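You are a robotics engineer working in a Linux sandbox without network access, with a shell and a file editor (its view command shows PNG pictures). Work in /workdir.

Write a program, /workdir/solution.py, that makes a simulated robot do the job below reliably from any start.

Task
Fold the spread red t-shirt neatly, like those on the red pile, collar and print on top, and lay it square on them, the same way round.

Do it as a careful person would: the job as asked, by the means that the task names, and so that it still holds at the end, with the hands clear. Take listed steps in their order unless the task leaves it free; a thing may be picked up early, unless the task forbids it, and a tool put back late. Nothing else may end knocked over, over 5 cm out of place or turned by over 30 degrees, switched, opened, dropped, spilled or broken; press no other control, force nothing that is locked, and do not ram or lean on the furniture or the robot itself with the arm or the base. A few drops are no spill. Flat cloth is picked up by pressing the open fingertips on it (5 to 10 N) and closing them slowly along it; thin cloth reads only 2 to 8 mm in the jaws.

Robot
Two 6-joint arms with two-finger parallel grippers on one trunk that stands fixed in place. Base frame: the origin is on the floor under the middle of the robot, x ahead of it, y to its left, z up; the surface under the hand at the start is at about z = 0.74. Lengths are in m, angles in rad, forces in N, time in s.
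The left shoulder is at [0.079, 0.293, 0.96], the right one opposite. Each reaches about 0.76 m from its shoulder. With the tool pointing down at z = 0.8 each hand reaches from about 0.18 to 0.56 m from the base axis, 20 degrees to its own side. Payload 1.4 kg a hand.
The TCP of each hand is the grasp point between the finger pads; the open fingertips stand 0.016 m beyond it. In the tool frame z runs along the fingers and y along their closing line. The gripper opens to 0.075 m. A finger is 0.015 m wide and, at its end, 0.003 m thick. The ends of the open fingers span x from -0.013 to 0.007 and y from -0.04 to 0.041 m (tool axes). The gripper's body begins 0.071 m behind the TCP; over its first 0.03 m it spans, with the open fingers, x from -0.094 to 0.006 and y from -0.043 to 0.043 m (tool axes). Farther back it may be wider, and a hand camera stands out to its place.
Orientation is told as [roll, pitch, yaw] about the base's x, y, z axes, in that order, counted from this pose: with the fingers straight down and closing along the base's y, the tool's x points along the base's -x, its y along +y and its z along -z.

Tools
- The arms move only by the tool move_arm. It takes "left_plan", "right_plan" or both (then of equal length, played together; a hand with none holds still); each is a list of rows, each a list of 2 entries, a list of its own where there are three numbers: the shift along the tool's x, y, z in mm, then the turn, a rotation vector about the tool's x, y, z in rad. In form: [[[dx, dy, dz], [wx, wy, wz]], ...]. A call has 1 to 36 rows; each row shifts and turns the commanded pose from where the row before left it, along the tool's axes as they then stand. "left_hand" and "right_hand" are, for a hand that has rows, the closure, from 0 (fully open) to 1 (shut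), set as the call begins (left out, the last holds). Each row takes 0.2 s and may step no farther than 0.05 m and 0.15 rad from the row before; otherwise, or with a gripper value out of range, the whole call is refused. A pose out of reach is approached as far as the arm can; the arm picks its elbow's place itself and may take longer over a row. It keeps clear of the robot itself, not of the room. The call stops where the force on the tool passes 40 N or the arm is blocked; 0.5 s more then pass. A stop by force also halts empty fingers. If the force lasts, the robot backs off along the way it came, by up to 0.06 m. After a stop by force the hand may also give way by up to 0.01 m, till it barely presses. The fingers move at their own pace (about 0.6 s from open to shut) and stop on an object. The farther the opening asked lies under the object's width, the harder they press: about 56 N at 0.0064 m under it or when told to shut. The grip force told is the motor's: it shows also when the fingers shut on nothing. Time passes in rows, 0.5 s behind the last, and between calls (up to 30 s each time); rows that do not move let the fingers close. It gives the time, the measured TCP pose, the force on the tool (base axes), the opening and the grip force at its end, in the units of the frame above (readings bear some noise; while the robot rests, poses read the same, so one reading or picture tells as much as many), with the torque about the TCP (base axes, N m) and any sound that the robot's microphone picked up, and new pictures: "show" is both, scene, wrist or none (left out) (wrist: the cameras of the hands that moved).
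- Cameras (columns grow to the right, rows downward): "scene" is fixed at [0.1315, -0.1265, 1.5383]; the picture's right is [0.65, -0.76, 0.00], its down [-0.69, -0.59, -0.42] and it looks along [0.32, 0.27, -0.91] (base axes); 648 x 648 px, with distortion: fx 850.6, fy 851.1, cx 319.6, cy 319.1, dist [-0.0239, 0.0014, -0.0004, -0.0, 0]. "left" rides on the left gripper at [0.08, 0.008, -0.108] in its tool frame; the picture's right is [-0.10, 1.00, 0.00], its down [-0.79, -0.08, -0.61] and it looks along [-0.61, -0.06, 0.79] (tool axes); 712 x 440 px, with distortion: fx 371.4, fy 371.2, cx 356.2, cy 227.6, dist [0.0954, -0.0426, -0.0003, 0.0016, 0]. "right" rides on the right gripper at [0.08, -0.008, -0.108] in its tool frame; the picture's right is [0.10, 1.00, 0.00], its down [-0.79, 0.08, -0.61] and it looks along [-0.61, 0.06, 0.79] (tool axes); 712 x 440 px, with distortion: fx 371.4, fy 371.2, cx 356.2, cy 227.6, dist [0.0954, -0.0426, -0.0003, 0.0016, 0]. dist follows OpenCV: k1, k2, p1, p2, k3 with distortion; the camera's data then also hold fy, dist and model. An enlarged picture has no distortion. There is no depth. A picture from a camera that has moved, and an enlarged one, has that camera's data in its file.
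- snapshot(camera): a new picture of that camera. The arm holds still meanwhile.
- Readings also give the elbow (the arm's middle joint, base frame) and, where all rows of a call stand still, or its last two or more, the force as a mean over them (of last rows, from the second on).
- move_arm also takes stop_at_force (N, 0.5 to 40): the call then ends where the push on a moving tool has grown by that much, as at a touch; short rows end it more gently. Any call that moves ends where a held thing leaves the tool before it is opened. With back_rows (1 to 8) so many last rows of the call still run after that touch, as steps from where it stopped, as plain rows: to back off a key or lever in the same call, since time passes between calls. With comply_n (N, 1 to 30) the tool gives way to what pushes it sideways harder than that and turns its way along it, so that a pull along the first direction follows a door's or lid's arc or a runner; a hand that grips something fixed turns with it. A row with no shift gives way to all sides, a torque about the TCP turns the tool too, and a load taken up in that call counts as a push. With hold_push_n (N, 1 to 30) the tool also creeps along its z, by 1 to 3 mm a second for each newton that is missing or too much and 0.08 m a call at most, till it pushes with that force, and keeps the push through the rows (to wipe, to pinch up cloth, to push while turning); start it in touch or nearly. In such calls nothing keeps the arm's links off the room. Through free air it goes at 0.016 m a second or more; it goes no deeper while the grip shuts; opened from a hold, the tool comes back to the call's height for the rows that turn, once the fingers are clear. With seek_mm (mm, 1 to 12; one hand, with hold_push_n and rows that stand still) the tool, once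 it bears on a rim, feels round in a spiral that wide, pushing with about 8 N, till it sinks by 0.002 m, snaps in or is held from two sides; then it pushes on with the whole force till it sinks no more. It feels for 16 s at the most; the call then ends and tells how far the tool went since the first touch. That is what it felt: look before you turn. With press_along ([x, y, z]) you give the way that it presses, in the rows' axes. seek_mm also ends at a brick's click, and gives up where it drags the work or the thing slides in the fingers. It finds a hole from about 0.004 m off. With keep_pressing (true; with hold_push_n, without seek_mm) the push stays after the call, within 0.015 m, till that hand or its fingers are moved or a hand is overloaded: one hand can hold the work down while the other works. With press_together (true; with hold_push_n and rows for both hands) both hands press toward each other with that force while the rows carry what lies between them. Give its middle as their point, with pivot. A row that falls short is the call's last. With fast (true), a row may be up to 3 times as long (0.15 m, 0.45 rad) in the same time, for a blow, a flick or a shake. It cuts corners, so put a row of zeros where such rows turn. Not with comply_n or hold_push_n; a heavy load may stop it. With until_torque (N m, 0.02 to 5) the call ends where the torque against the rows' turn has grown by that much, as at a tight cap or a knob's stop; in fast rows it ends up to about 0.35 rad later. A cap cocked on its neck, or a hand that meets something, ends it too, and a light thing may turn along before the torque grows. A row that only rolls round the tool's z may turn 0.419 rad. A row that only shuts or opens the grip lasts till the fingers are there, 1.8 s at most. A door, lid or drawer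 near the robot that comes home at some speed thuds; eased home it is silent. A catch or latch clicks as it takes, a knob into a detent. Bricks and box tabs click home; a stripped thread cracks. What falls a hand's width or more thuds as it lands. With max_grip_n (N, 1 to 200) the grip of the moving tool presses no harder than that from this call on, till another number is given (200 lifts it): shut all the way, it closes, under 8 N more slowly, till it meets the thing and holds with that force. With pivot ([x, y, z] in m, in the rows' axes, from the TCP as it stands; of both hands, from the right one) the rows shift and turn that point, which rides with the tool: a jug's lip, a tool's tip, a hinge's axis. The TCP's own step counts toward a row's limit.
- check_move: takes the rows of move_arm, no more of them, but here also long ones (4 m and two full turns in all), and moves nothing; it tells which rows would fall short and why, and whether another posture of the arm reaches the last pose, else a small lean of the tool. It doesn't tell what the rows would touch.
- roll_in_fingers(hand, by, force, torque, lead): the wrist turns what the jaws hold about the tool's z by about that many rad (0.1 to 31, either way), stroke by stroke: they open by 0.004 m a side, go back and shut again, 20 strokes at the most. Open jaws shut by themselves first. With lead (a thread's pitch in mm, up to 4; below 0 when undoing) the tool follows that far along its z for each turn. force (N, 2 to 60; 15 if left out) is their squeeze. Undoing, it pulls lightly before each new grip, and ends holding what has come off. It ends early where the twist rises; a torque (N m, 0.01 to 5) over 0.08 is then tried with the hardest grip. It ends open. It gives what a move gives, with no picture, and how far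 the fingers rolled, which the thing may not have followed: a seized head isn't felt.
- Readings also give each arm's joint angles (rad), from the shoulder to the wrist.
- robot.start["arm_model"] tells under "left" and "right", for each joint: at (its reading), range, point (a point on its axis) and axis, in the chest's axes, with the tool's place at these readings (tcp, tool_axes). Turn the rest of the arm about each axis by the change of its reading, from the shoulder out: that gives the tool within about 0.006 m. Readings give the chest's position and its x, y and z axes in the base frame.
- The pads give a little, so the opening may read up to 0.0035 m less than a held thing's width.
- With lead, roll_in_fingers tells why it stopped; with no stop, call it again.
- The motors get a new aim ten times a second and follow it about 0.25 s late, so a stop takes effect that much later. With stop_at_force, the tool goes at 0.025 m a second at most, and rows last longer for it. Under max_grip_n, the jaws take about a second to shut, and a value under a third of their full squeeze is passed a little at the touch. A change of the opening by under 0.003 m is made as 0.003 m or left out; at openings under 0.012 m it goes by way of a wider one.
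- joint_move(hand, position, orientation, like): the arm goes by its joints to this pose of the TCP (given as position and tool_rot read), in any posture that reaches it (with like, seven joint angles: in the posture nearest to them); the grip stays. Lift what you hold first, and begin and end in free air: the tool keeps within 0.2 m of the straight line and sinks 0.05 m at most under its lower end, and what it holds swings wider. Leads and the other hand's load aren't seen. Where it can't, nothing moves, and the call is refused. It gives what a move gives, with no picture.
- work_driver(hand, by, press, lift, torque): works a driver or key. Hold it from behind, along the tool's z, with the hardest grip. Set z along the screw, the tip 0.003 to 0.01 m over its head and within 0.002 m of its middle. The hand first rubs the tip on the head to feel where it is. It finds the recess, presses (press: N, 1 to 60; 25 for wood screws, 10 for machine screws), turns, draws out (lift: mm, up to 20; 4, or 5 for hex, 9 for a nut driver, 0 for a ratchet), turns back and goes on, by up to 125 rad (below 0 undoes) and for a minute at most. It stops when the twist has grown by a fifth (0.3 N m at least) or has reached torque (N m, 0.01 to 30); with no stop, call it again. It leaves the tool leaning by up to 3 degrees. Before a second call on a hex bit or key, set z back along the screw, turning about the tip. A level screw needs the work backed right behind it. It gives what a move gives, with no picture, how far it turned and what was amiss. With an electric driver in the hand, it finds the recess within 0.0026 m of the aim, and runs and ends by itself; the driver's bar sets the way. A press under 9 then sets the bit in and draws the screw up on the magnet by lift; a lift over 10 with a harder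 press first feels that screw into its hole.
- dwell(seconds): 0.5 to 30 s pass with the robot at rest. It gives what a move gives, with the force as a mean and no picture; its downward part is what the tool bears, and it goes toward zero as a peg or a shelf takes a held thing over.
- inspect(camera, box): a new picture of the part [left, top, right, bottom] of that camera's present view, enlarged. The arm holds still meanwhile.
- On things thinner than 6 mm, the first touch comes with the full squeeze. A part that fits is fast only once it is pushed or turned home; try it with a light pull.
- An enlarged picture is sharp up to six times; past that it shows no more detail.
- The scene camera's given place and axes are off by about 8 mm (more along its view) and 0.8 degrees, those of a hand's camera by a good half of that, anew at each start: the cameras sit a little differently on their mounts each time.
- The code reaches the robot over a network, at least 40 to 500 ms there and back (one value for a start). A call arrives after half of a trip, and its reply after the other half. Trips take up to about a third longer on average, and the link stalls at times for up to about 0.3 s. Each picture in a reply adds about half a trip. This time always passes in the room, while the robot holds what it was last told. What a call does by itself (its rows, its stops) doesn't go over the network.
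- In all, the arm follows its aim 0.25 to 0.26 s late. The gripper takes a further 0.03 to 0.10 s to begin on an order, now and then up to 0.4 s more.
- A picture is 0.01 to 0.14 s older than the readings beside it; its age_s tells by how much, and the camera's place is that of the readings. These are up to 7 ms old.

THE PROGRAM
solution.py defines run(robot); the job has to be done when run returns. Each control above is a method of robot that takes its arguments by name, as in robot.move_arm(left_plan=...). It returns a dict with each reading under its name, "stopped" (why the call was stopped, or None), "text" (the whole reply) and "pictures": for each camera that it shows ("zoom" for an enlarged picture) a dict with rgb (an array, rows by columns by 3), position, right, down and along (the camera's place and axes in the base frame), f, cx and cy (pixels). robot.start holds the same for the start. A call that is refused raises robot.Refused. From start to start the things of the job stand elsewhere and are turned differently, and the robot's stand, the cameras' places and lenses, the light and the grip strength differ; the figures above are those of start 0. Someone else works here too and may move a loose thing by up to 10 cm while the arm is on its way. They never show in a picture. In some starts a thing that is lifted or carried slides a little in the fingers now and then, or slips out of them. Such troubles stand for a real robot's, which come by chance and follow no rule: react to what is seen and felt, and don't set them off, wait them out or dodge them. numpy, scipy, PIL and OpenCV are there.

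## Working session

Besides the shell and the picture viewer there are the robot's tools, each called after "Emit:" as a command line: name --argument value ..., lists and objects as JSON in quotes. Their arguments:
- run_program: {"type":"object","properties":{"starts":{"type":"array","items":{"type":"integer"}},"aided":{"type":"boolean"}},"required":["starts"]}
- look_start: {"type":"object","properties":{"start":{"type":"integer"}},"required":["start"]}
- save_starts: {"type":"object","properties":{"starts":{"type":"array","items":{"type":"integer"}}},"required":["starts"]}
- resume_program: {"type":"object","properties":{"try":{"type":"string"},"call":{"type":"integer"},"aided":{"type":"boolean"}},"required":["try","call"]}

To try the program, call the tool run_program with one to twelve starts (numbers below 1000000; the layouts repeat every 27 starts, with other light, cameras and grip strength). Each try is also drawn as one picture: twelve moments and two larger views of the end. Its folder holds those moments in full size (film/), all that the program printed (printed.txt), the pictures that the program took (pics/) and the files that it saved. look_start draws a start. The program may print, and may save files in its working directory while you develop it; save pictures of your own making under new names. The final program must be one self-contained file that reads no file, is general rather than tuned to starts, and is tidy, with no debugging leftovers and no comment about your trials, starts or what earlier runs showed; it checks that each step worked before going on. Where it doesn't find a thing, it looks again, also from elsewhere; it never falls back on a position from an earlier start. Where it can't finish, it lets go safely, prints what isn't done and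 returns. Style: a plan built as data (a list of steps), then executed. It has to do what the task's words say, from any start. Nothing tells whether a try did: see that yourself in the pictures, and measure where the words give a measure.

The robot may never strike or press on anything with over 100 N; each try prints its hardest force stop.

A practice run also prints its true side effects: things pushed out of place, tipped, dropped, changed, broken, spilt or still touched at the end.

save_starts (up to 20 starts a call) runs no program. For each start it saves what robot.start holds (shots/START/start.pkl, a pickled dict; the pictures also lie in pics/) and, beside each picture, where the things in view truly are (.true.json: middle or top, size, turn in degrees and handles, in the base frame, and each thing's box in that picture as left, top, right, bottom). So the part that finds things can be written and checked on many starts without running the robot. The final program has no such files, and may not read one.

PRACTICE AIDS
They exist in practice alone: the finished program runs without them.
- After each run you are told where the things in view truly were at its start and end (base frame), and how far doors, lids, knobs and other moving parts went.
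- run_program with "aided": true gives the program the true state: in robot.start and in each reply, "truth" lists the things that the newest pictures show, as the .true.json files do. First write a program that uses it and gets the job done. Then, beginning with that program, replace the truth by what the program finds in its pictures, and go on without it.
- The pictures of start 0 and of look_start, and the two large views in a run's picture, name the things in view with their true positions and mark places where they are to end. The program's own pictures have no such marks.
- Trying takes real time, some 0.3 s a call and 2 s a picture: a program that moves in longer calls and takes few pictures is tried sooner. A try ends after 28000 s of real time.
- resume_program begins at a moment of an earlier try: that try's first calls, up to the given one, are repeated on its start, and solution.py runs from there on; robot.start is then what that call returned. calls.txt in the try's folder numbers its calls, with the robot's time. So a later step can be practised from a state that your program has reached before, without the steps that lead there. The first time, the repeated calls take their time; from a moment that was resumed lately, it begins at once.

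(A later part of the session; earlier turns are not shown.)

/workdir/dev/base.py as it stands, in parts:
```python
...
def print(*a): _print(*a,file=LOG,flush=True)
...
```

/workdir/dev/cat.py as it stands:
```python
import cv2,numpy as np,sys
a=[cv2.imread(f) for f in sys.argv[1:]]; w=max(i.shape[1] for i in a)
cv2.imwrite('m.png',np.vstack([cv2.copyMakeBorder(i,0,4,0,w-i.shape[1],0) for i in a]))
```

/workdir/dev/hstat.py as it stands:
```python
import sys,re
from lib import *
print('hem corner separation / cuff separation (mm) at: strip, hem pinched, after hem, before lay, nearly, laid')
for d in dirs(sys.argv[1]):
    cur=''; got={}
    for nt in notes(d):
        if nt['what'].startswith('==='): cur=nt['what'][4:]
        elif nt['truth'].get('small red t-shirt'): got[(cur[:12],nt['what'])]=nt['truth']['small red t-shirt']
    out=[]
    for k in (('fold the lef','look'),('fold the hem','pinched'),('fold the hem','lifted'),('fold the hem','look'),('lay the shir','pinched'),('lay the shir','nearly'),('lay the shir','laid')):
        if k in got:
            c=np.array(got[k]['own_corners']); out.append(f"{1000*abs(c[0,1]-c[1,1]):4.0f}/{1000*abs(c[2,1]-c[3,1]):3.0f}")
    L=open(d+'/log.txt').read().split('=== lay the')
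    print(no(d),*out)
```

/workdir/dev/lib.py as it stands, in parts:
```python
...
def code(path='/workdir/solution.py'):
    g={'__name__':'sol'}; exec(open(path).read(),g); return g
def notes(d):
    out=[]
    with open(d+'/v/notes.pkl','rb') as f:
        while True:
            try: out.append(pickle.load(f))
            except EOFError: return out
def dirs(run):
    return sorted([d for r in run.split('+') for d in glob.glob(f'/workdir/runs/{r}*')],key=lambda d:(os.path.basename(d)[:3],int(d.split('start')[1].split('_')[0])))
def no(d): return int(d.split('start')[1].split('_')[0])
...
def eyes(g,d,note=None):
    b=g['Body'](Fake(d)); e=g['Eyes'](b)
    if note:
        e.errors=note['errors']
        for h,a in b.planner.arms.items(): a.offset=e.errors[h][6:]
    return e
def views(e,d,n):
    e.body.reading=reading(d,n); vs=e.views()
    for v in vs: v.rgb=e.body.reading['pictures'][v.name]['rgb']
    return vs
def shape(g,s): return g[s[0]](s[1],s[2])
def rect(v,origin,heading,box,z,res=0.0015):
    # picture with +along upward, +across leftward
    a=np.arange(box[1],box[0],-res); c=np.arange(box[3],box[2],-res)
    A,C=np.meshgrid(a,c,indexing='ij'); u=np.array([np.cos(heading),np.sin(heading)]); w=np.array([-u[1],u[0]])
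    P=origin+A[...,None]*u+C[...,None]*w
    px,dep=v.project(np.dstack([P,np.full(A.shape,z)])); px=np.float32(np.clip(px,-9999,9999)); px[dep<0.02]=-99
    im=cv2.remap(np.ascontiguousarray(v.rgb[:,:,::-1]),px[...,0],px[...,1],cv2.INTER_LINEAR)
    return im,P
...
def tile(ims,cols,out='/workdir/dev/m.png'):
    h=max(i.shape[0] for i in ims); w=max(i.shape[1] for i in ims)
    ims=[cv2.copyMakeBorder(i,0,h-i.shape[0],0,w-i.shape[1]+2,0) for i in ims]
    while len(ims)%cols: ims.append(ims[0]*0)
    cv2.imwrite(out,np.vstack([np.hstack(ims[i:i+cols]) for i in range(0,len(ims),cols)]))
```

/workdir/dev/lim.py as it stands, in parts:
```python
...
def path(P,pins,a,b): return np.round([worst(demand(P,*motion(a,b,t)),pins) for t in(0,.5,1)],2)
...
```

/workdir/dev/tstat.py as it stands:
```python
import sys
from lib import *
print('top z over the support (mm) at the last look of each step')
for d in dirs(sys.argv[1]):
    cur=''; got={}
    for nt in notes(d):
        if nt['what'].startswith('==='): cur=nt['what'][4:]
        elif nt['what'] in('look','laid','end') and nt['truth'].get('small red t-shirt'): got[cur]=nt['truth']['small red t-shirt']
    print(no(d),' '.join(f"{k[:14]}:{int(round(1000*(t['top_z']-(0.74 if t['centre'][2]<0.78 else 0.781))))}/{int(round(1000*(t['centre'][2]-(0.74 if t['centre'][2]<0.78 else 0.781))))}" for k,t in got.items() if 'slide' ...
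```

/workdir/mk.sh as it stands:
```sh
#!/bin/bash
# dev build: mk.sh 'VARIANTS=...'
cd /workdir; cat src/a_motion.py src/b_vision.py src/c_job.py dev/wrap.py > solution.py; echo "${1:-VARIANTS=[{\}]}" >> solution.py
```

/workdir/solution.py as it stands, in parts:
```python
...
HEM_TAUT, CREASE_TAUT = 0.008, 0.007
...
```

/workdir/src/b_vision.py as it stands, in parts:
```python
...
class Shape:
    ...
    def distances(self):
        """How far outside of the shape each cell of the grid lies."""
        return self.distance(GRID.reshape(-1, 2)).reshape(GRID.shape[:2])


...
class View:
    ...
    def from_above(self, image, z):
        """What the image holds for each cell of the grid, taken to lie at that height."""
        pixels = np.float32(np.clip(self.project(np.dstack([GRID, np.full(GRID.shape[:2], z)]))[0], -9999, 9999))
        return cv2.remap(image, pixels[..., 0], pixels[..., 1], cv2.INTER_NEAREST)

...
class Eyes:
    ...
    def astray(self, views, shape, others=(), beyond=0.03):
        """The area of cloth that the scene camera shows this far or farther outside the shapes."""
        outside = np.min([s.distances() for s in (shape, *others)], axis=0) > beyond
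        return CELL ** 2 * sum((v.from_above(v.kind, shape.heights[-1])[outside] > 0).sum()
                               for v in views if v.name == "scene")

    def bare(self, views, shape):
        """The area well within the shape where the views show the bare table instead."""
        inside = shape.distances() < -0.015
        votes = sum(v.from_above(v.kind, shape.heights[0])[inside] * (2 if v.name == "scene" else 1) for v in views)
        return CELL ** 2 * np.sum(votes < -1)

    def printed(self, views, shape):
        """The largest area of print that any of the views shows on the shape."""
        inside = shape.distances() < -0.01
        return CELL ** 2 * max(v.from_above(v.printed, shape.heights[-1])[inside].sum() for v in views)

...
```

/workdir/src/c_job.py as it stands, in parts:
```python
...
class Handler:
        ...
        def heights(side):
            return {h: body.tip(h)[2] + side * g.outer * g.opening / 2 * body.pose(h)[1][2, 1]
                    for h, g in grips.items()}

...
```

```bash
cd /workdir/dev && cat > thr.py <<'EOF'
from lib import *
g=code()
run=sys.argv[1]
for d in dirs(run):
    cur=None; out={}
    for nt in notes(d):
        w=nt['what']
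        if w.startswith('==='): cur=w[4:]; continue
        n=nt['n']
        if not os.path.exists(f'{d}/v/{n:03d}.pkl'): 
            continue
        if w not in('look','survey','pile','laid','hover','raised'): continue
        e=eyes(g,d,nt); vs=views(e,d,n)
        sh=nt['shapes'][0] and shape(g,nt['shapes'][0]); pl=nt['shapes'][1] and shape(g,nt['shapes'][1])
        if w=='look':
            out.setdefault('astray',[]).append(e.astray(vs,sh,[pl]))
            seen=np.sign(sum(v.from_above(v.kind,np.mean(sh.heights))*(2 if v.name=='scene' else 1) for v in vs))
            seen[pl.distances()<0.025]=0
            out.setdefault('cover',[]).append(seen[sh.distances()<0].mean()/1000)
            out.setdefault('print',[]).append(e.printed(vs,sh))
        if w=='hover':
            out.setdefault('bare',[]).append(e.bare(vs,sh))
        if w=='pile':
            out.setdefault('pileprint',[]).append(e.printed(vs,pl))
    print(no(d))
    for k,v in out.items(): print('   ',k,np.round(np.array(v)*1000,2).tolist())
EOF
OMP_NUM_THREADS=1 timeout 550 python3 thr.py 028; grep -h "  \* " ../runs/028_start1074/log.txt | cut -c1-60 | awk '{print $2}' | uniq -c | head -60 | tr '\n' ' '
```

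```text
1074
    astray [0.0, 0.0, 0.0, 0.0, 0.0, 0.0, 0.0, 0.0, 0.0]
    cover [0.9700000286102295, 0.9700000286102295, 0.9700000286102295, 0.9300000071525574, 0.8999999761581421, 0.9900000095367432, 0.9900000095367432, 0.9900000095367432, 0.9900000095367432]
    print [0.0, 0.0, 0.0, 0.0, 0.0, 0.0, 0.0, 0.0, 0.0]
    bare [0.0, 0.0, 0.0, 0.0]
    pileprint [2.2699999809265137, 2.4700000286102295, 0.6200000047683716, 1.899999976158142]
1075
    astray [0.0, 0.0, 0.0, 0.0, 0.0, 0.0, 0.0, 0.0, 0.0]
    cover [0.8500000238418579, 0.7699999809265137, 0.8600000143051147, 0.9399999976158142, 0.8500000238418579, 0.9700000286102295, 0.9700000286102295, 0.9399999976158142, 0.9399999976158142]
    print [0.0, 0.0, 0.0, 0.0, 0.0, 0.0, 0.0, 0.0, 0.0]
    bare [0.0, 0.0, 0.0, 0.0]
    pileprint [3.369999885559082, 2.119999885559082, 0.6700000166893005, 1.8200000524520874]
1076
    bare [0.0, 0.0, 0.0, 0.0]
    astray [0.0, 0.0, 0.0, 0.0, 0.0, 0.0, 0.0, 0.0]
    cover [0.9599999785423279, 0.9700000286102295, 0.9399999976158142, 0.9100000262260437, 0.9900000095367432, 0.9700000286102295, 0.949999988079071, 0.949999988079071]
    print [0.0, 0.0, 0.0, 0.0, 0.0, 0.0, 0.0, 0.0]
    pileprint [2.2699999809265137, 2.0999999046325684, 0.0, 1.149999976158142]
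1077
    astray [0.0, 0.0, 0.0, 0.0, 0.0, 0.0, 0.0, 0.0, 0.0]
    cover [0.9900000095367432, 0.9700000286102295, 0.9700000286102295, 0.9399999976158142, 0.8799999952316284, 0.9900000095367432, 1.0, 1.0, 1.0]
    print [0.0, 0.0, 0.0, 0.0, 0.0, 0.0, 0.0, 0.0, 0.0]
    bare [0.0, 0.0, 0.0, 0.0]
    pileprint [3.119999885559082, 2.6500000953674316, 0.5799999833106995, 2.75]
1078
    astray [0.0, 0.0, 0.0, 0.0, 0.0, 0.0, 0.0, 0.0, 0.0]
    cover [0.9900000095367432, 0.9800000190734863, 0.9800000190734863, 0.9599999785423279, 0.9300000071525574, 0.9900000095367432, 0.9900000095367432, 1.0, 1.0]
    print [0.0, 0.0, 0.0, 0.0, 0.0, 0.0, 0.0, 0.0, 0.0]
    bare [0.0, 0.0, 0.0, 0.0]
    pileprint [2.6500000953674316, 2.2200000286102295, 0.5799999833106995, 1.9199999570846558]
1079
    astray [0.0, 0.0, 0.0, 0.0, 0.0, 0.0, 0.0, 0.0, 0.0]
    cover [0.9800000190734863, 0.9599999785423279, 0.9599999785423279, 0.949999988079071, 0.9100000262260437, 1.0, 1.0, 0.9900000095367432, 0.9900000095367432]
    print [0.0, 0.0, 0.0, 0.0, 0.0, 0.0, 0.0, 0.0, 0.0]
    bare [0.0, 0.0, 0.0, 0.0]
    pileprint [2.450000047683716, 2.180000066757202, 0.0, 0.0]
1080
    astray [0.0, 0.0, 0.0, 0.0, 0.0, 0.0, 0.0, 0.0, 0.0]
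    cover [0.9700000286102295, 0.9599999785423279, 0.9599999785423279, 0.9300000071525574, 0.8999999761581421, 0.9800000190734863, 0.9900000095367432, 0.9800000190734863, 0.9700000286102295]
    print [0.0, 0.0, 0.0, 0.0, 0.0, 0.0, 0.0, 0.0, 0.0]
    bare [0.0, 0.0, 0.0, 0.0]
    pileprint [1.9500000476837158, 1.9700000286102295, 0.6700000166893005, 1.5499999523162842]
1081
    astray [0.0, 0.0, 0.0, 0.0, 0.0, 0.0, 0.0, 0.0, 0.0]
    cover [0.9800000190734863, 0.9599999785423279, 0.9700000286102295, 0.949999988079071, 0.8899999856948853, 0.9700000286102295, 0.9800000190734863, 0.9800000190734863, 0.9800000190734863]
    print [0.0, 0.0, 0.0, 0.0, 0.0, 0.0, 0.0, 0.0, 0.0]
    bare [0.0, 0.0, 0.0, 0.0]
    pileprint [1.1200000047683716, 1.4199999570846558, 0.0, 0.18000000715255737]
1082
    astray [0.0, 0.0, 0.0, 0.0, 0.0, 0.0, 0.0, 0.0, 0.0]
    cover [0.9700000286102295, 0.9399999976158142, 0.9399999976158142, 0.9399999976158142, 0.8799999952316284, 0.949999988079071, 0.9700000286102295, 0.9599999785423279, 0.9599999785423279]
    print [0.0, 0.0, 0.0, 0.0, 0.0, 0.0, 0.0, 0.0, 0.0]
    bare [0.0, 0.0, 0.0, 0.0]
    pileprint [2.4000000953674316, 2.25, 0.5, 1.7200000286102295]
1083
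    astray [0.08, 0.0, 0.0, 0.0, 0.0, 0.0, 0.0, 0.0, 0.0]
    cover [0.8799999952316284, 0.8100000023841858, 0.8399999737739563, 0.8600000143051147, 0.8199999928474426, 0.8899999856948853, 0.9300000071525574, 0.9599999785423279, 0.949999988079071]
    print [0.0, 0.0, 0.0, 0.0, 0.0, 0.0, 0.0, 0.0, 0.0]
    bare [0.0, 0.0, 0.0, 0.08]
    pileprint [2.2699999809265137, 2.2200000286102295, 0.0, 0.6700000166893005]
1084
    astray [0.0, 0.0, 0.0, 0.0, 0.0, 0.0, 0.0, 0.0, 0.0]
    cover [0.9800000190734863, 0.9599999785423279, 0.9599999785423279, 0.949999988079071, 0.8999999761581421, 0.9900000095367432, 0.9900000095367432, 0.9900000095367432, 0.9900000095367432]
    print [0.0, 0.0, 0.0, 0.0, 0.0, 0.0, 0.0, 0.0, 0.0]
    bare [0.0, 0.0, 0.0, 0.0]
    pileprint [2.619999885559082, 2.619999885559082, 0.6200000047683716, 1.6200000047683716]
1085
    astray [0.0, 0.0, 0.0, 0.0, 0.0, 0.0, 0.0, 0.0, 0.0]
    cover [0.9800000190734863, 0.9700000286102295, 0.9800000190734863, 0.9599999785423279, 0.8799999952316284, 0.9800000190734863, 0.9900000095367432, 0.9900000095367432, 0.9900000095367432]
    print [0.0, 0.0, 0.0, 0.0, 0.0, 0.0, 0.0, 0.0, 0.0]
    bare [0.0, 0.0, 0.0, 0.0]
    pileprint [2.7799999713897705, 2.4200000762939453, 0.699999988079071, 1.850000023841858]
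      1 survey       1 spots       1 look       1 hover       1 pinched       1 over       1 look       1 spots       1 look       1 hover       1 pinched       1 over       1 look       1 spots       1 look       1 hover       1 level       1 pinched       1 pair       1 lifted       1 over       1 look       1 spots       1 look       1 spots       1 look       1 pile       1 pushed       1 pile       1 look       1 hover       1 level       1 pinched       1 pair       1 nearly       1 draped       1 laid       1 sides       1 pile       1 pushed       1 pile       1 end 
```

```bash
cd /workdir/dev && cat > thr2.py <<'EOF'
from lib import *
g=code()
ims=[]
for d in dirs('028')[:12]:
    ns=[nt for nt in notes(d) if nt['what']=='pile']
    nt=ns[2]; n=nt['n']
    e=eyes(g,d,nt); pl=shape(g,nt['shapes'][1])
    row=[]
    for m in range(n-3,n+1):
        if os.path.exists(f'{d}/v/{m:03d}.pkl'):
            for v in views(e,d,m):
                row.append((m,v.name,round(1000*e.printed([v],pl),2)))
                if v.name=='scene': last=v
    print(no(d),row,pl.values.round(3),pl.heights)
    im,P=rect(last,pl.values[:2],pl.heading,(-.15,.15,-.14,.14),pl.heights[-1],0.0012)
    ims.append(im)
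tile(ims,6)
EOF
OMP_NUM_THREADS=1 python3 thr2.py
```

```text
1074 [(105, 'right', np.float32(0.0)), (105, 'left', np.float32(0.0)), (106, 'scene', np.float32(3.45)), (106, 'right', np.float32(0.0)), (106, 'left', np.float32(0.0)), (107, 'right', np.float32(0.0)), (107, 'left', np.float32(3.2)), (108, 'right', np.float32(0.62)), (108, 'left', np.float32(0.0))] [ 0.316 -0.128 -0.001  0.234  0.199  0.123] (0.748, 0.803)
1075 [(104, 'right', np.float32(0.0)), (104, 'left', np.float32(0.0)), (105, 'scene', np.float32(3.62)), (105, 'right', np.float32(0.0)), (105, 'left', np.float32(0.0)), (106, 'right', np.float32(0.0)), (106, 'left', np.float32(2.1)), (107, 'right', np.float32(0.67)), (107, 'left', np.float32(0.0))] [ 0.325 -0.132  0.025  0.236  0.209  0.157] (0.748, 0.803)
1076 [(99, 'right', np.float32(0.0)), (99, 'left', np.float32(0.0)), (100, 'scene', np.float32(3.6)), (100, 'right', np.float32(0.0)), (100, 'left', np.float32(0.0)), (101, 'right', np.float32(0.0)), (101, 'left', np.float32(2.05)), (102, 'right', np.float32(0.0)), (102, 'left', np.float32(0.0))] [ 0.321 -0.126 -0.032  0.235  0.204  0.115] (0.748, 0.803)
1077 [(105, 'right', np.float32(0.0)), (105, 'left', np.float32(0.0)), (106, 'scene', np.float32(3.37)), (106, 'right', np.float32(0.0)), (106, 'left', np.float32(0.0)), (107, 'right', np.float32(0.0)), (107, 'left', np.float32(3.9)), (108, 'right', np.float32(0.58)), (108, 'left', np.float32(0.0))] [ 0.375 -0.137  0.041  0.234  0.217  0.129] (0.748, 0.803)
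1078 [(104, 'right', np.float32(0.0)), (104, 'left', np.float32(0.0)), (105, 'scene', np.float32(3.85)), (105, 'right', np.float32(0.0)), (105, 'left', np.float32(0.0)), (106, 'right', np.float32(0.0)), (106, 'left', np.float32(3.45)), (107, 'right', np.float32(0.58)), (107, 'left', np.float32(0.0))] [ 0.326 -0.141  0.03   0.229  0.195  0.14 ] (0.748, 0.803)
1079 [(105, 'right', np.float32(0.0)), (105, 'left', np.float32(0.0)), (106, 'scene', np.float32(4.15)), (106, 'right', np.float32(0.0)), (106, 'left', np.float32(0.0)), (107, 'right', np.float32(0.0)), (107, 'left', np.float32(3.45)), (108, 'right', np.float32(0.0)), (108, 'left', np.float32(0.0))] [ 0.32  -0.132 -0.028  0.238  0.195  0.128] (0.748, 0.803)
1080 [(105, 'right', np.float32(0.0)), (105, 'left', np.float32(0.0)), (106, 'scene', np.float32(3.48)), (106, 'right', np.float32(0.0)), (106, 'left', np.float32(0.0)), (107, 'right', np.float32(0.0)), (107, 'left', np.float32(3.15)), (108, 'right', np.float32(0.67)), (108, 'left', np.float32(0.0))] [ 0.322 -0.123  0.02   0.23   0.201  0.116] (0.748, 0.803)
1081 [(103, 'right', np.float32(0.0)), (103, 'left', np.float32(0.0)), (104, 'scene', np.float32(4.0)), (104, 'right', np.float32(0.0)), (104, 'left', np.float32(0.0)), (105, 'right', np.float32(0.0)), (105, 'left', np.float32(2.15)), (106, 'right', np.float32(0.0)), (106, 'left', np.float32(0.0))] [ 0.308 -0.128  0.06   0.238  0.205  0.092] (0.748, 0.803)
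1082 [(106, 'right', np.float32(0.0)), (106, 'left', np.float32(0.0)), (107, 'scene', np.float32(3.67)), (107, 'right', np.float32(0.0)), (107, 'left', np.float32(0.0)), (108, 'right', np.float32(0.0)), (108, 'left', np.float32(2.98)), (109, 'right', np.float32(0.5)), (109, 'left', np.float32(0.0))] [ 0.325 -0.12  -0.043  0.23   0.211  0.141] (0.748, 0.803)
1083 [(104, 'right', np.float32(0.0)), (104, 'left', np.float32(0.0)), (105, 'scene', np.float32(4.1)), (105, 'right', np.float32(0.0)), (105, 'left', np.float32(0.0)), (106, 'right', np.float32(0.0)), (106, 'left', np.float32(4.25)), (107, 'right', np.float32(0.0)), (107, 'left', np.float32(0.0))] [ 0.366 -0.13   0.028  0.227  0.191  0.064] (0.748, 0.803)
1084 [(104, 'right', np.float32(0.0)), (104, 'left', np.float32(0.0)), (105, 'scene', np.float32(3.92)), (105, 'right', np.float32(0.0)), (105, 'left', np.float32(0.0)), (106, 'right', np.float32(0.0)), (106, 'left', np.float32(1.88)), (107, 'right', np.float32(0.62)), (107, 'left', np.float32(0.0))] [ 0.313 -0.126  0.016  0.232  0.212  0.105] (0.748, 0.803)
1085 [(107, 'right', np.float32(0.0)), (107, 'left', np.float32(0.0)), (108, 'scene', np.float32(3.5)), (108, 'right', np.float32(0.0)), (108, 'left', np.float32(0.0)), (109, 'right', np.float32(0.0)), (109, 'left', np.float32(3.75)), (110, 'right', np.float32(0.7)), (110, 'left', np.float32(0.0))] [ 0.32  -0.129  0.031  0.233  0.213  0.142] (0.748, 0.803)
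```

View /workdir/dev/m.png

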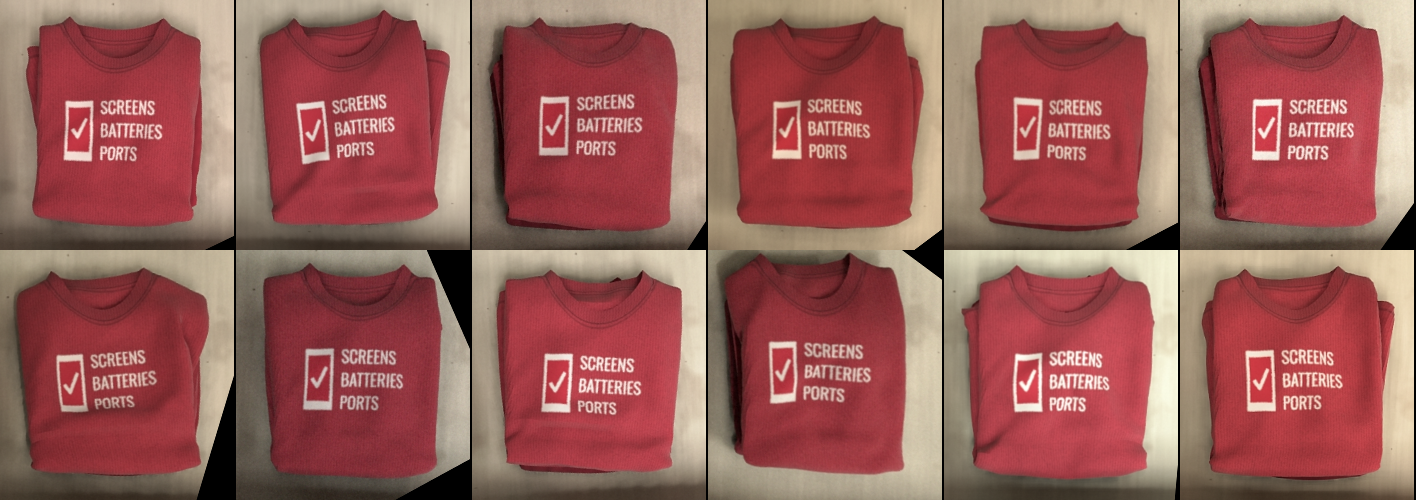

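```bash
cd /workdir && python3 - <<'EOF' > /tmp/v.txt
v={}
for i,s in enumerate(range(1098,1110)):
    v[s]=f"dict(CREASE_TAUT={[0.003,0.006,0.009][i%3]})"
print("VARIANTS={"+",".join(f"{k}:{x}" for k,x in v.items())+"}")
EOF
./mk.sh "$(cat /tmp/v.txt)"; tail -1 solution.py | cut -c1-200
```

```text
VARIANTS={1098:dict(CREASE_TAUT=0.003),1099:dict(CREASE_TAUT=0.006),1100:dict(CREASE_TAUT=0.009),1101:dict(CREASE_TAUT=0.003),1102:dict(CREASE_TAUT=0.006),1103:dict(CREASE_TAUT=0.009),1104:dict(CREASE
```

Emit:
run_program --starts '[1098,1099,1100,1101,1102,1103,1104,1105,1106,1107,1108,1109]' --aided true

```text
start 1098: the program ran to its end; ended at 317 s after 116 calls; force stops 0; side effects: none; picture: runs/030_start1098/film.png
truly, at the start (base frame, m): small red t-shirt middle [0.497, 0.03, 0.742], its own corners (two of the hem, then the upper outer ends) [[0.27, -0.191, 0.742], [0.211, 0.169, 0.743], [0.578, 0.321, 0.743], [0.666, -0.22, 0.743]], the middle of its top edge [0.718, 0.066, 0.742], 100% lying open; folded red t-shirt middle [0.332, -0.461, 0.771], turned -89.0 degrees; folded red t-shirt middle [0.329, -0.458, 0.75], turned -91.0 degrees
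truly, at the end (base frame, m): small red t-shirt middle [0.322, -0.451, 0.793], its own corners (two of the hem, then the upper outer ends) [[0.43, -0.388, 0.79], [0.434, -0.484, 0.788], [0.355, -0.408, 0.79], [0.367, -0.495, 0.797]], the middle of its top edge [0.441, -0.439, 0.785], 27% lying open; folded red t-shirt middle [0.331, -0.46, 0.75], turned -91.0 degrees

start 1099: the program ran to its end; ended at 295 s after 117 calls; force stops 0; side effects: none; picture: runs/030_start1099/film.png
truly, at the start (base frame, m): small red t-shirt middle [0.462, 0.013, 0.742], its own corners (two of the hem, then the upper outer ends) [[0.178, -0.128, 0.742], [0.233, 0.233, 0.743], [0.629, 0.266, 0.743], [0.546, -0.277, 0.743]], the middle of its top edge [0.683, -0.02, 0.742], 100% lying open; folded red t-shirt middle [0.332, -0.461, 0.771], turned -89.0 degrees; folded red t-shirt middle [0.329, -0.458, 0.75], turned -91.0 degrees
truly, at the end (base frame, m): small red t-shirt middle [0.32, -0.456, 0.793], its own corners (two of the hem, then the upper outer ends) [[0.439, -0.404, 0.79], [0.443, -0.519, 0.796], [0.345, -0.412, 0.79], [0.363, -0.495, 0.798]], the middle of its top edge [0.437, -0.448, 0.788], 27% lying open; folded red t-shirt middle [0.335, -0.466, 0.771], turned -89.0 degrees; folded red t-shirt middle [0.332, -0.462, 0.75], turned -91.0 degrees

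start 1100: the program ran to its end; ended at 285 s after 119 calls; force stops 0; side effects: none; picture: runs/030_start1100/film.png
truly, at the start (base frame, m): small red t-shirt middle [0.491, 0.088, 0.742], its own corners (two of the hem, then the upper outer ends) [[0.25, -0.118, 0.742], [0.215, 0.245, 0.743], [0.592, 0.373, 0.743], [0.643, -0.174, 0.743]], the middle of its top edge [0.714, 0.109, 0.742], 100% lying open; folded red t-shirt middle [0.382, -0.411, 0.771], turned -89.0 degrees; folded red t-shirt middle [0.379, -0.408, 0.75], turned -91.0 degrees
truly, at the end (base frame, m): small red t-shirt middle [0.376, -0.4, 0.796], its own corners (two of the hem, then the upper outer ends) [[0.494, -0.309, 0.786], [0.459, -0.483, 0.784], [0.416, -0.381, 0.793], [0.414, -0.429, 0.809]], the middle of its top edge [0.497, -0.389, 0.783], 28% lying open; folded red t-shirt middle [0.388, -0.406, 0.771], turned -90.0 degrees; folded red t-shirt middle [0.385, -0.405, 0.75], turned -92.0 degrees

start 1101: the program ran to its end; ended at 299 s after 117 calls; force stops 0; side effects: none; picture: runs/030_start1101/film.png
truly, at the start (base frame, m): small red t-shirt middle [0.464, -0.013, 0.742], its own corners (two of the hem, then the upper outer ends) [[0.21, -0.203, 0.742], [0.199, 0.162, 0.743], [0.583, 0.265, 0.743], [0.599, -0.284, 0.743]], the middle of its top edge [0.688, -0.006, 0.742], 100% lying open; folded red t-shirt middle [0.332, -0.461, 0.771], turned -89.0 degrees; folded red t-shirt middle [0.329, -0.458, 0.75], turned -91.0 degrees
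truly, at the end (base frame, m): small red t-shirt middle [0.339, -0.458, 0.797], its own corners (two of the hem, then the upper outer ends) [[0.446, -0.417, 0.786], [0.439, -0.508, 0.787], [0.375, -0.406, 0.796], [0.353, -0.512, 0.813]], the middle of its top edge [0.459, -0.466, 0.783], 26% lying open; folded red t-shirt middle [0.358, -0.46, 0.771], turned -91.0 degrees; folded red t-shirt middle [0.354, -0.462, 0.75], turned -93.0 degrees

start 1102: the program ran to its end; ended at 369 s after 120 calls; force stops 0; side effects: none; picture: runs/030_start1102/film.png
truly, at the start (base frame, m): small red t-shirt middle [0.46, -0.077, 0.742], its own corners (two of the hem, then the upper outer ends) [[0.165, -0.196, 0.742], [0.248, 0.159, 0.743], [0.646, 0.161, 0.743], [0.521, -0.373, 0.743]], the middle of its top edge [0.678, -0.128, 0.742], 100% lying open; folded red t-shirt middle [0.332, -0.561, 0.771], turned -89.0 degrees; folded red t-shirt middle [0.329, -0.558, 0.75], turned -91.0 degrees
truly, at the end (base frame, m): small red t-shirt middle [0.329, -0.55, 0.793], its own corners (two of the hem, then the upper outer ends) [[0.45, -0.468, 0.79], [0.443, -0.599, 0.785], [0.384, -0.522, 0.787], [0.364, -0.584, 0.797]], the middle of its top edge [0.442, -0.54, 0.789], 28% lying open; folded red t-shirt middle [0.344, -0.557, 0.771], turned -88.0 degrees; folded red t-shirt middle [0.343, -0.552, 0.75], turned -90.0 degrees

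start 1103: the program ran to its end; ended at 275 s after 111 calls; force stops 0; side effects: none; picture: runs/030_start1103/film.png
truly, at the start (base frame, m): small red t-shirt middle [0.485, 0.035, 0.742], its own corners (two of the hem, then the upper outer ends) [[0.217, -0.134, 0.742], [0.235, 0.23, 0.743], [0.625, 0.303, 0.743], [0.598, -0.245, 0.743]], the middle of its top edge [0.709, 0.024, 0.742], 100% lying open; folded red t-shirt middle [0.332, -0.461, 0.771], turned -89.0 degrees; folded red t-shirt middle [0.329, -0.458, 0.75], turned -91.0 degrees
truly, at the end (base frame, m): small red t-shirt middle [0.349, -0.461, 0.796], its own corners (two of the hem, then the upper outer ends) [[0.472, -0.45, 0.788], [0.447, -0.518, 0.783], [0.388, -0.436, 0.793], [0.373, -0.503, 0.812]], the middle of its top edge [0.472, -0.471, 0.788], 27% lying open; folded red t-shirt middle [0.349, -0.454, 0.771], turned -92.0 degrees; folded red t-shirt middle [0.345, -0.457, 0.75], turned -93.0 degrees

start 1104: the program ran to its end; ended at 286 s after 116 calls; force stops 0; side effects: none; picture: runs/030_start1104/film.png
truly, at the start (base frame, m): small red t-shirt middle [0.529, -0.121, 0.742], its own corners (two of the hem, then the upper outer ends) [[0.284, -0.323, 0.742], [0.256, 0.041, 0.743], [0.634, 0.163, 0.743], [0.677, -0.384, 0.743]], the middle of its top edge [0.752, -0.103, 0.742], 100% lying open; folded red t-shirt middle [0.382, -0.561, 0.771], turned -89.0 degrees; folded red t-shirt middle [0.379, -0.558, 0.75], turned -91.0 degrees
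truly, at the end (base frame, m): small red t-shirt middle [0.377, -0.555, 0.794], its own corners (two of the hem, then the upper outer ends) [[0.489, -0.482, 0.788], [0.481, -0.634, 0.786], [0.432, -0.514, 0.792], [0.427, -0.596, 0.806]], the middle of its top edge [0.5, -0.535, 0.783], 28% lying open; folded red t-shirt middle [0.385, -0.556, 0.75], turned -91.0 degrees

start 1105: the program ran to its end; ended at 306 s after 126 calls; force stops 0; side effects: none; picture: runs/030_start1105/film.png
truly, at the start (base frame, m): small red t-shirt middle [0.488, -0.076, 0.742], its own corners (two of the hem, then the upper outer ends) [[0.233, -0.265, 0.742], [0.223, 0.099, 0.743], [0.607, 0.202, 0.743], [0.622, -0.347, 0.743]], the middle of its top edge [0.712, -0.07, 0.742], 100% lying open; folded red t-shirt middle [0.332, -0.561, 0.771], turned -89.0 degrees; folded red t-shirt middle [0.329, -0.558, 0.75], turned -91.0 degrees
truly, at the end (base frame, m): small red t-shirt middle [0.323, -0.549, 0.794], its own corners (two of the hem, then the upper outer ends) [[0.445, -0.511, 0.791], [0.443, -0.598, 0.787], [0.365, -0.508, 0.792], [0.358, -0.599, 0.8]], the middle of its top edge [0.442, -0.549, 0.791], 27% lying open; folded red t-shirt middle [0.343, -0.56, 0.771], turned -88.0 degrees

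start 1106: the program ran to its end; ended at 336 s after 124 calls; force stops 0; side effects: none; picture: runs/030_start1106/film.png
truly, at the start (base frame, m): small red t-shirt middle [0.463, 0.093, 0.742], its own corners (two of the hem, then the upper outer ends) [[0.197, -0.081, 0.742], [0.21, 0.283, 0.743], [0.599, 0.363, 0.743], [0.581, -0.186, 0.743]], the middle of its top edge [0.687, 0.085, 0.742], 100% lying open; folded red t-shirt middle [0.332, -0.411, 0.771], turned -89.0 degrees; folded red t-shirt middle [0.329, -0.408, 0.75], turned -91.0 degrees
truly, at the end (base frame, m): small red t-shirt middle [0.351, -0.4, 0.794], its own corners (two of the hem, then the upper outer ends) [[0.478, -0.353, 0.787], [0.453, -0.447, 0.783], [0.396, -0.37, 0.791], [0.385, -0.455, 0.807]], the middle of its top edge [0.468, -0.4, 0.786], 27% lying open; folded red t-shirt middle [0.356, -0.401, 0.771], turned -90.0 degrees; folded red t-shirt middle [0.352, -0.402, 0.75], turned -92.0 degrees

start 1107: the program ran to its end; ended at 278 s after 117 calls; force stops 0; side effects: none; picture: runs/030_start1107/film.png
truly, at the start (base frame, m): small red t-shirt middle [0.491, 0.054, 0.742], its own corners (two of the hem, then the upper outer ends) [[0.21, -0.093, 0.742], [0.257, 0.268, 0.743], [0.653, 0.309, 0.743], [0.581, -0.235, 0.743]], the middle of its top edge [0.713, 0.024, 0.742], 100% lying open; folded red t-shirt middle [0.332, -0.411, 0.771], turned -89.0 degrees; folded red t-shirt middle [0.329, -0.408, 0.75], turned -91.0 degrees
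truly, at the end (base frame, m): small red t-shirt middle [0.325, -0.408, 0.797], its own corners (two of the hem, then the upper outer ends) [[0.438, -0.361, 0.785], [0.433, -0.458, 0.786], [0.357, -0.365, 0.791], [0.345, -0.464, 0.806]], the middle of its top edge [0.447, -0.416, 0.783], 26% lying open; folded red t-shirt middle [0.344, -0.41, 0.771], turned -91.0 degrees

start 1108: the program ran to its end; ended at 341 s after 139 calls; force stops 0; side effects: none; picture: runs/030_start1108/film.png
truly, at the start (base frame, m): small red t-shirt middle [0.467, 0.059, 0.742], its own corners (two of the hem, then the upper outer ends) [[0.246, -0.17, 0.742], [0.177, 0.189, 0.743], [0.54, 0.352, 0.743], [0.643, -0.187, 0.743]], the middle of its top edge [0.687, 0.101, 0.742], 100% lying open; folded red t-shirt middle [0.332, -0.411, 0.771], turned -89.0 degrees; folded red t-shirt middle [0.329, -0.408, 0.75], turned -91.0 degrees
truly, at the end (base frame, m): small red t-shirt middle [0.329, -0.405, 0.793], its own corners (two of the hem, then the upper outer ends) [[0.439, -0.318, 0.799], [0.465, -0.475, 0.79], [0.362, -0.387, 0.787], [0.371, -0.452, 0.803]], the middle of its top edge [0.447, -0.415, 0.793], 28% lying open; folded red t-shirt middle [0.343, -0.409, 0.771], turned -91.0 degrees; folded red t-shirt middle [0.341, -0.407, 0.75], turned -92.0 degrees

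start 1109: the program ran to its end; ended at 313 s after 128 calls; force stops 0; side effects: none; picture: runs/030_start1109/film.png
truly, at the start (base frame, m): small red t-shirt middle [0.49, 0.011, 0.742], its own corners (two of the hem, then the upper outer ends) [[0.242, -0.186, 0.742], [0.22, 0.178, 0.743], [0.6, 0.293, 0.743], [0.633, -0.255, 0.743]], the middle of its top edge [0.714, 0.025, 0.742], 100% lying open; folded red t-shirt middle [0.332, -0.461, 0.771], turned -89.0 degrees; folded red t-shirt middle [0.329, -0.458, 0.75], turned -91.0 degrees
truly, at the end (base frame, m): small red t-shirt middle [0.336, -0.458, 0.795], its own corners (two of the hem, then the upper outer ends) [[0.458, -0.438, 0.789], [0.439, -0.55, 0.787], [0.375, -0.427, 0.795], [0.345, -0.509, 0.809]], the middle of its top edge [0.452, -0.482, 0.786], 27% lying open; folded red t-shirt middle [0.351, -0.455, 0.771], turned -92.0 degrees; folded red t-shirt middle [0.348, -0.459, 0.75], turned -93.0 degrees
```

```bash
cd /workdir/dev; cat ../runs/030_start*/printed.txt | sort | uniq -c | head; grep -l setback ../runs/030*/log.txt; grep -h setback ../runs/030*/log.txt | cut -c1-150; BARE=1 python3 stage.py 030 'lay the shirt' laid last 4 0.001 -0.17,0.17,-0.165,0.165
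```

```text
(no output)
```

View /workdir/dev/m.png

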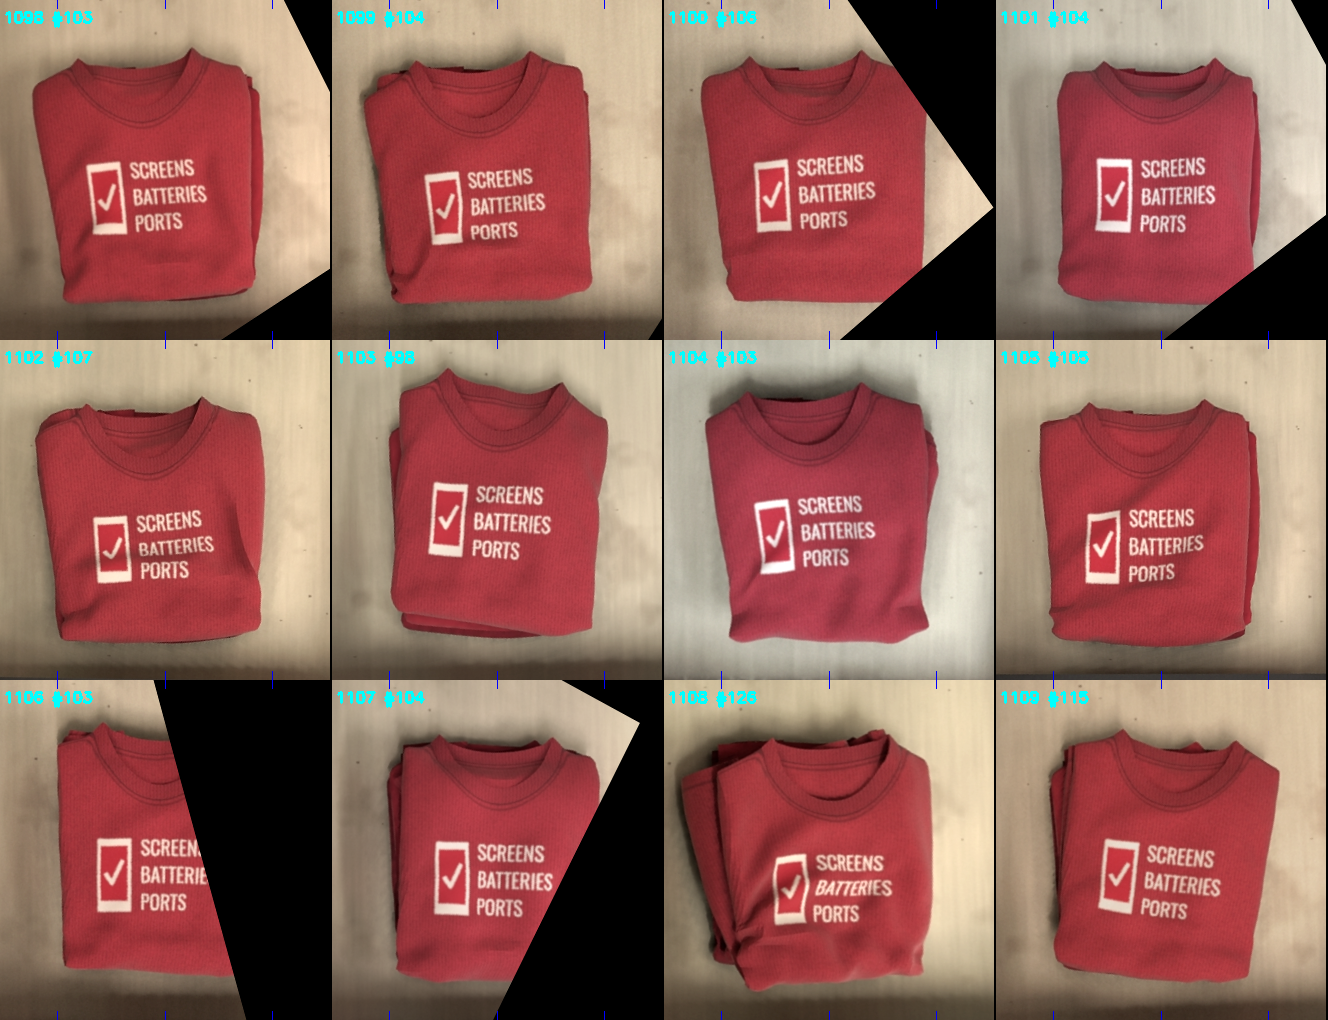

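```bash
cd /workdir/dev && python3 dstat.py 030 | grep laid; python3 tstat.py 030; python3 kstat.py 030; python3 hstat.py 030; cat dstat.py
```

```text
      laid neck [108, 23] mid [-11, 12] corners [[-117, -86], [105, -81], [92, 126], [-124, 99]] top 0.814 est [-3, 2]
      laid neck [102, 18] mid [-15, 12] corners [[-119, -87], [100, -85], [100, 115], [-128, 99]] top 0.813 est [-4, 4]
      laid neck [107, 18] mid [-13, 7] corners [[-119, -92], [106, -95], [96, 120], [-127, 95]] top 0.817 est [-7, 4]
      laid neck [101, -4] mid [-19, 1] corners [[-127, -88], [98, -96], [101, 89], [-119, 92]] top 0.822 est [-13, 0]
      laid neck [97, 19] mid [-15, 9] corners [[-116, -94], [91, -91], [95, 125], [-128, 97]] top 0.818 est [-9, -6]
      laid neck [124, -13] mid [1, -7] corners [[94, -116], [122, 89], [-95, 97], [-118, -95]] top 0.821 est [-7, 1]
      laid neck [111, 21] mid [-11, 0] corners [[-109, -104], [110, -93], [91, 122], [-123, 88]] top 0.815 est [0, 0]
      laid neck [99, 10] mid [-20, 12] corners [[-119, -85], [96, -84], [92, 120], [-123, 101]] top 0.817 est [-6, -1]
      laid neck [112, 3] mid [-6, 1] corners [[95, -106], [121, 93], [-113, 97], [-118, -89]] top 0.817 est [-14, -3]
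      laid neck [102, -3] mid [-19, 2] corners [[-116, -93], [97, -97], [105, 91], [-116, 102]] top 0.818 est [-13, 4]
      laid neck [104, -5] mid [-14, 3] corners [[-113, -93], [89, -107], [80, 126], [-124, 86]] top 0.822 est [-15, -1]
      laid neck [101, -25] mid [-15, -3] corners [[76, -125], [112, 84], [-102, 107], [-129, -81]] top 0.817 est [-5, 5]
top z over the support (mm) at the last look of each step
1098 fold the right:23/4 fold the left :33/7 fold the hem u:42/12 lay the shirt :33/12 take the hands:33/12
1099 fold the right:23/4 fold the left :33/7 fold the hem u:43/12 lay the shirt :32/12 take the hands:32/12
1100 fold the right:21/4 fold the left :29/6 fold the hem u:38/12 lay the shirt :36/15 take the hands:36/15
1101 fold the right:21/4 fold the left :30/7 fold the hem u:49/13 lay the shirt :41/16 take the hands:41/16
1102 fold the right:29/4 fold the left :46/7 fold the hem u:39/12 lay the shirt :37/12 take the hands:37/12
1103 fold the right:25/5 fold the left :30/7 fold the hem u:48/12 lay the shirt :40/15 take the hands:40/15
1104 fold the right:20/4 fold the left :34/7 fold the hem u:34/12 lay the shirt :34/13 take the hands:33/13
1105 fold the right:29/5 fold the left :41/7 fold the hem u:50/12 lay the shirt :36/14 take the hands:35/13
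1106 fold the right:24/4 fold the left :27/6 fold the hem u:46/12 lay the shirt :36/14 take the hands:36/13
1107 fold the right:22/4 fold the left :29/7 fold the hem u:48/13 lay the shirt :37/16 take the hands:37/16
1108 fold the right:27/4 fold the left :30/7 fold the hem u:46/12 lay the shirt :41/12 take the hands:39/12
1109 fold the right:27/5 fold the left :30/7 fold the hem u:52/13 lay the shirt :36/14 take the hands:36/14
start lead(mm) | hover-frame packet flare, truth neck across in packet frame at look / pinched | final: neck-mid across, crease angle, hem corner sep, hem mid | pile yaw true/est
1098 lead   nan | neck-crease across   1.4   8.8 turn   0.2 | final  24.0 crease   4.0 nearmid   0.3 hem sep   96 hem mid  26.7 | yaw   0.0  -1.9
1099 lead   nan | neck-crease across   4.3  13.1 turn  -0.6 | final  17.2 crease   4.1 nearmid  -0.4 hem sep  116 hem mid   3.2 | yaw   0.0  -1.3
1100 lead   nan | neck-crease across   0.8   2.4 turn   0.6 | final  21.5 crease   3.7 nearmid  -5.3 hem sep  178 hem mid  13.6 | yaw   0.0  -1.2
1101 lead   nan | neck-crease across   1.7   6.4 turn   0.2 | final  -1.8 crease  -1.5 nearmid   0.0 hem sep   91 hem mid   0.4 | yaw   0.0  -1.1
1102 lead   nan | neck-crease across   2.2   5.4 turn   1.4 | final  15.1 crease   3.0 nearmid   8.6 hem sep  131 hem mid  20.5 | yaw   2.0   0.6
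1103 lead   nan | neck-crease across -14.6 -11.3 turn   0.7 | final -11.8 crease  -6.3 nearmid  -1.5 hem sep   68 hem mid -25.9 | yaw   0.0  -0.6
1104 lead   nan | neck-crease across  -6.5  -1.8 turn  -0.3 | final  27.5 crease   3.8 nearmid  -6.8 hem sep  153 hem mid   4.1 | yaw   1.0   0.4
1105 lead   nan | neck-crease across   3.4  15.6 turn   0.1 | final   3.3 crease   1.6 nearmid   8.6 hem sep   87 hem mid  -2.1 | yaw   1.0  -0.4
1106 lead   nan | neck-crease across  -4.2  -1.6 turn   1.4 | final  -0.2 crease  -1.3 nearmid   6.7 hem sep   95 hem mid   0.3 | yaw   1.0  -0.2
1107 lead   nan | neck-crease across   1.5  -3.0 turn   2.6 | final  -6.9 crease   0.1 nearmid   0.6 hem sep   96 hem mid  -1.0 | yaw   0.0  -0.1
1108 lead   nan | neck-crease across  -7.8   2.7 turn   4.4 | final   4.3 crease   5.0 nearmid  -4.9 hem sep  156 hem mid  22.9 | yaw   0.0  -1.5
1109 lead   nan | neck-crease across   4.2   1.6 turn   1.2 | final -32.3 crease  -6.7 nearmid   4.8 hem sep  113 hem mid -44.9 | yaw  -1.0  -1.5
hem corner separation / cuff separation (mm) at: strip, hem pinched, after hem, before lay, nearly, laid
1098   50/ 94   41/ 91   45/ 92   40/ 98   43/ 95   96/ 88   96/ 87
1099   43/ 93   44/ 89   54/ 92   43/ 97   46/ 95  108/ 82  116/ 82
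1100   40/ 86   37/ 84   91/ 86  107/ 87  112/ 85  168/ 47  177/ 47
1101   43/110   32/107   42/108   37/114   35/112   89/106   91/107
1102   42/ 84   41/ 87   46/ 86   38/ 89   44/ 88  104/ 61  131/ 62
1103   35/ 85   25/ 89   37/ 89   38/ 90   34/ 91   54/ 66   68/ 68
1104   46/104   45/105   81/106   75/103   77/102  146/ 83  153/ 82
1105   27/101   21/101   30/101   27/105   27/105   79/ 91   87/ 92
1106   55/101   53/ 99   66/100   54/102   58/104   80/ 85   95/ 86
1107   52/ 95   50/ 97   55/ 97   48/100   52/105   88/ 98   96/ 99
1108   48/ 88   47/ 84   51/ 86   51/ 94   50/ 90  136/ 64  157/ 66
1109   27/ 94   21/ 96   26/ 95   23/ 96   30/ 91   98/ 84  113/ 83
import sys,re
from lib import *
def I(x): return np.round(np.array(x)*1000).astype(int).tolist()
print('neck (x,y,z) relative to the middle of the hands | hands: dx(l-r), dy, dz | gaps')
for d in dirs(sys.argv[1]):
    g=code(d+'/solution.py'); cur=''; got={}
    for nt in notes(d):
        if nt['what'].startswith('==='): cur=nt['what']
        elif 'lay the' in cur: got[nt['what']]=nt
    if 'draped' not in got: continue
    calls=[]
    with open(d+'/v/calls.pkl','rb') as f:
        while True:
            try: calls.append(pickle.load(f))
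            except EOFError: break
    e=eyes(g,d,got['draped']); out=[]
    for w in ('hover','pinched','hanging','beyond','draped'):
        if w not in got: continue
        nt=got[w]; e.body.reading=calls[nt['n']-1][1]; l,r=e.body.tip('left'),e.body.tip('right')
        t=nt['truth'].get('small red t-shirt')
        if t: out.append(f"{w[:4]} {I(np.array(t['neck'])-(l+r)/2)} h{I(l-r)}")
    nt=got['laid']; t=nt['truth']['small red t-shirt']; p=[v for k,v in nt['truth'].items() if 'folded' in k][0]
    c=np.array(t['corners'])[:,:2]-p['centre'][:2]
    print(no(d),' '.join(out),'gap',I([e.body.gap(h)*10 for h in ('left','right')]),'\n      laid neck',I(np.array(t['neck'][:2])-p['centre'][:2]),'mid',I(np.array(t['centre'][:2])-p['centre'][:2]),'corners',I(c),'top',t['top_z'],'est',I(np.array(nt['shapes'][1][1][:2])-p['centre'][:2]))
```

```bash
cd /workdir/dev && BARE=1 python3 stage.py 030 'fold the left' look last 6 0.0017 -0.03,0.53,-0.19,0.2 && cp m.png m1.png && BARE=1 python3 stage.py 030 'fold the hem' look last 6 0.0017 -0.16,0.17,-0.19,0.2 && cp m.png m2.png && python3 cat.py m1.png m2.png
```

```text
(no output)
```

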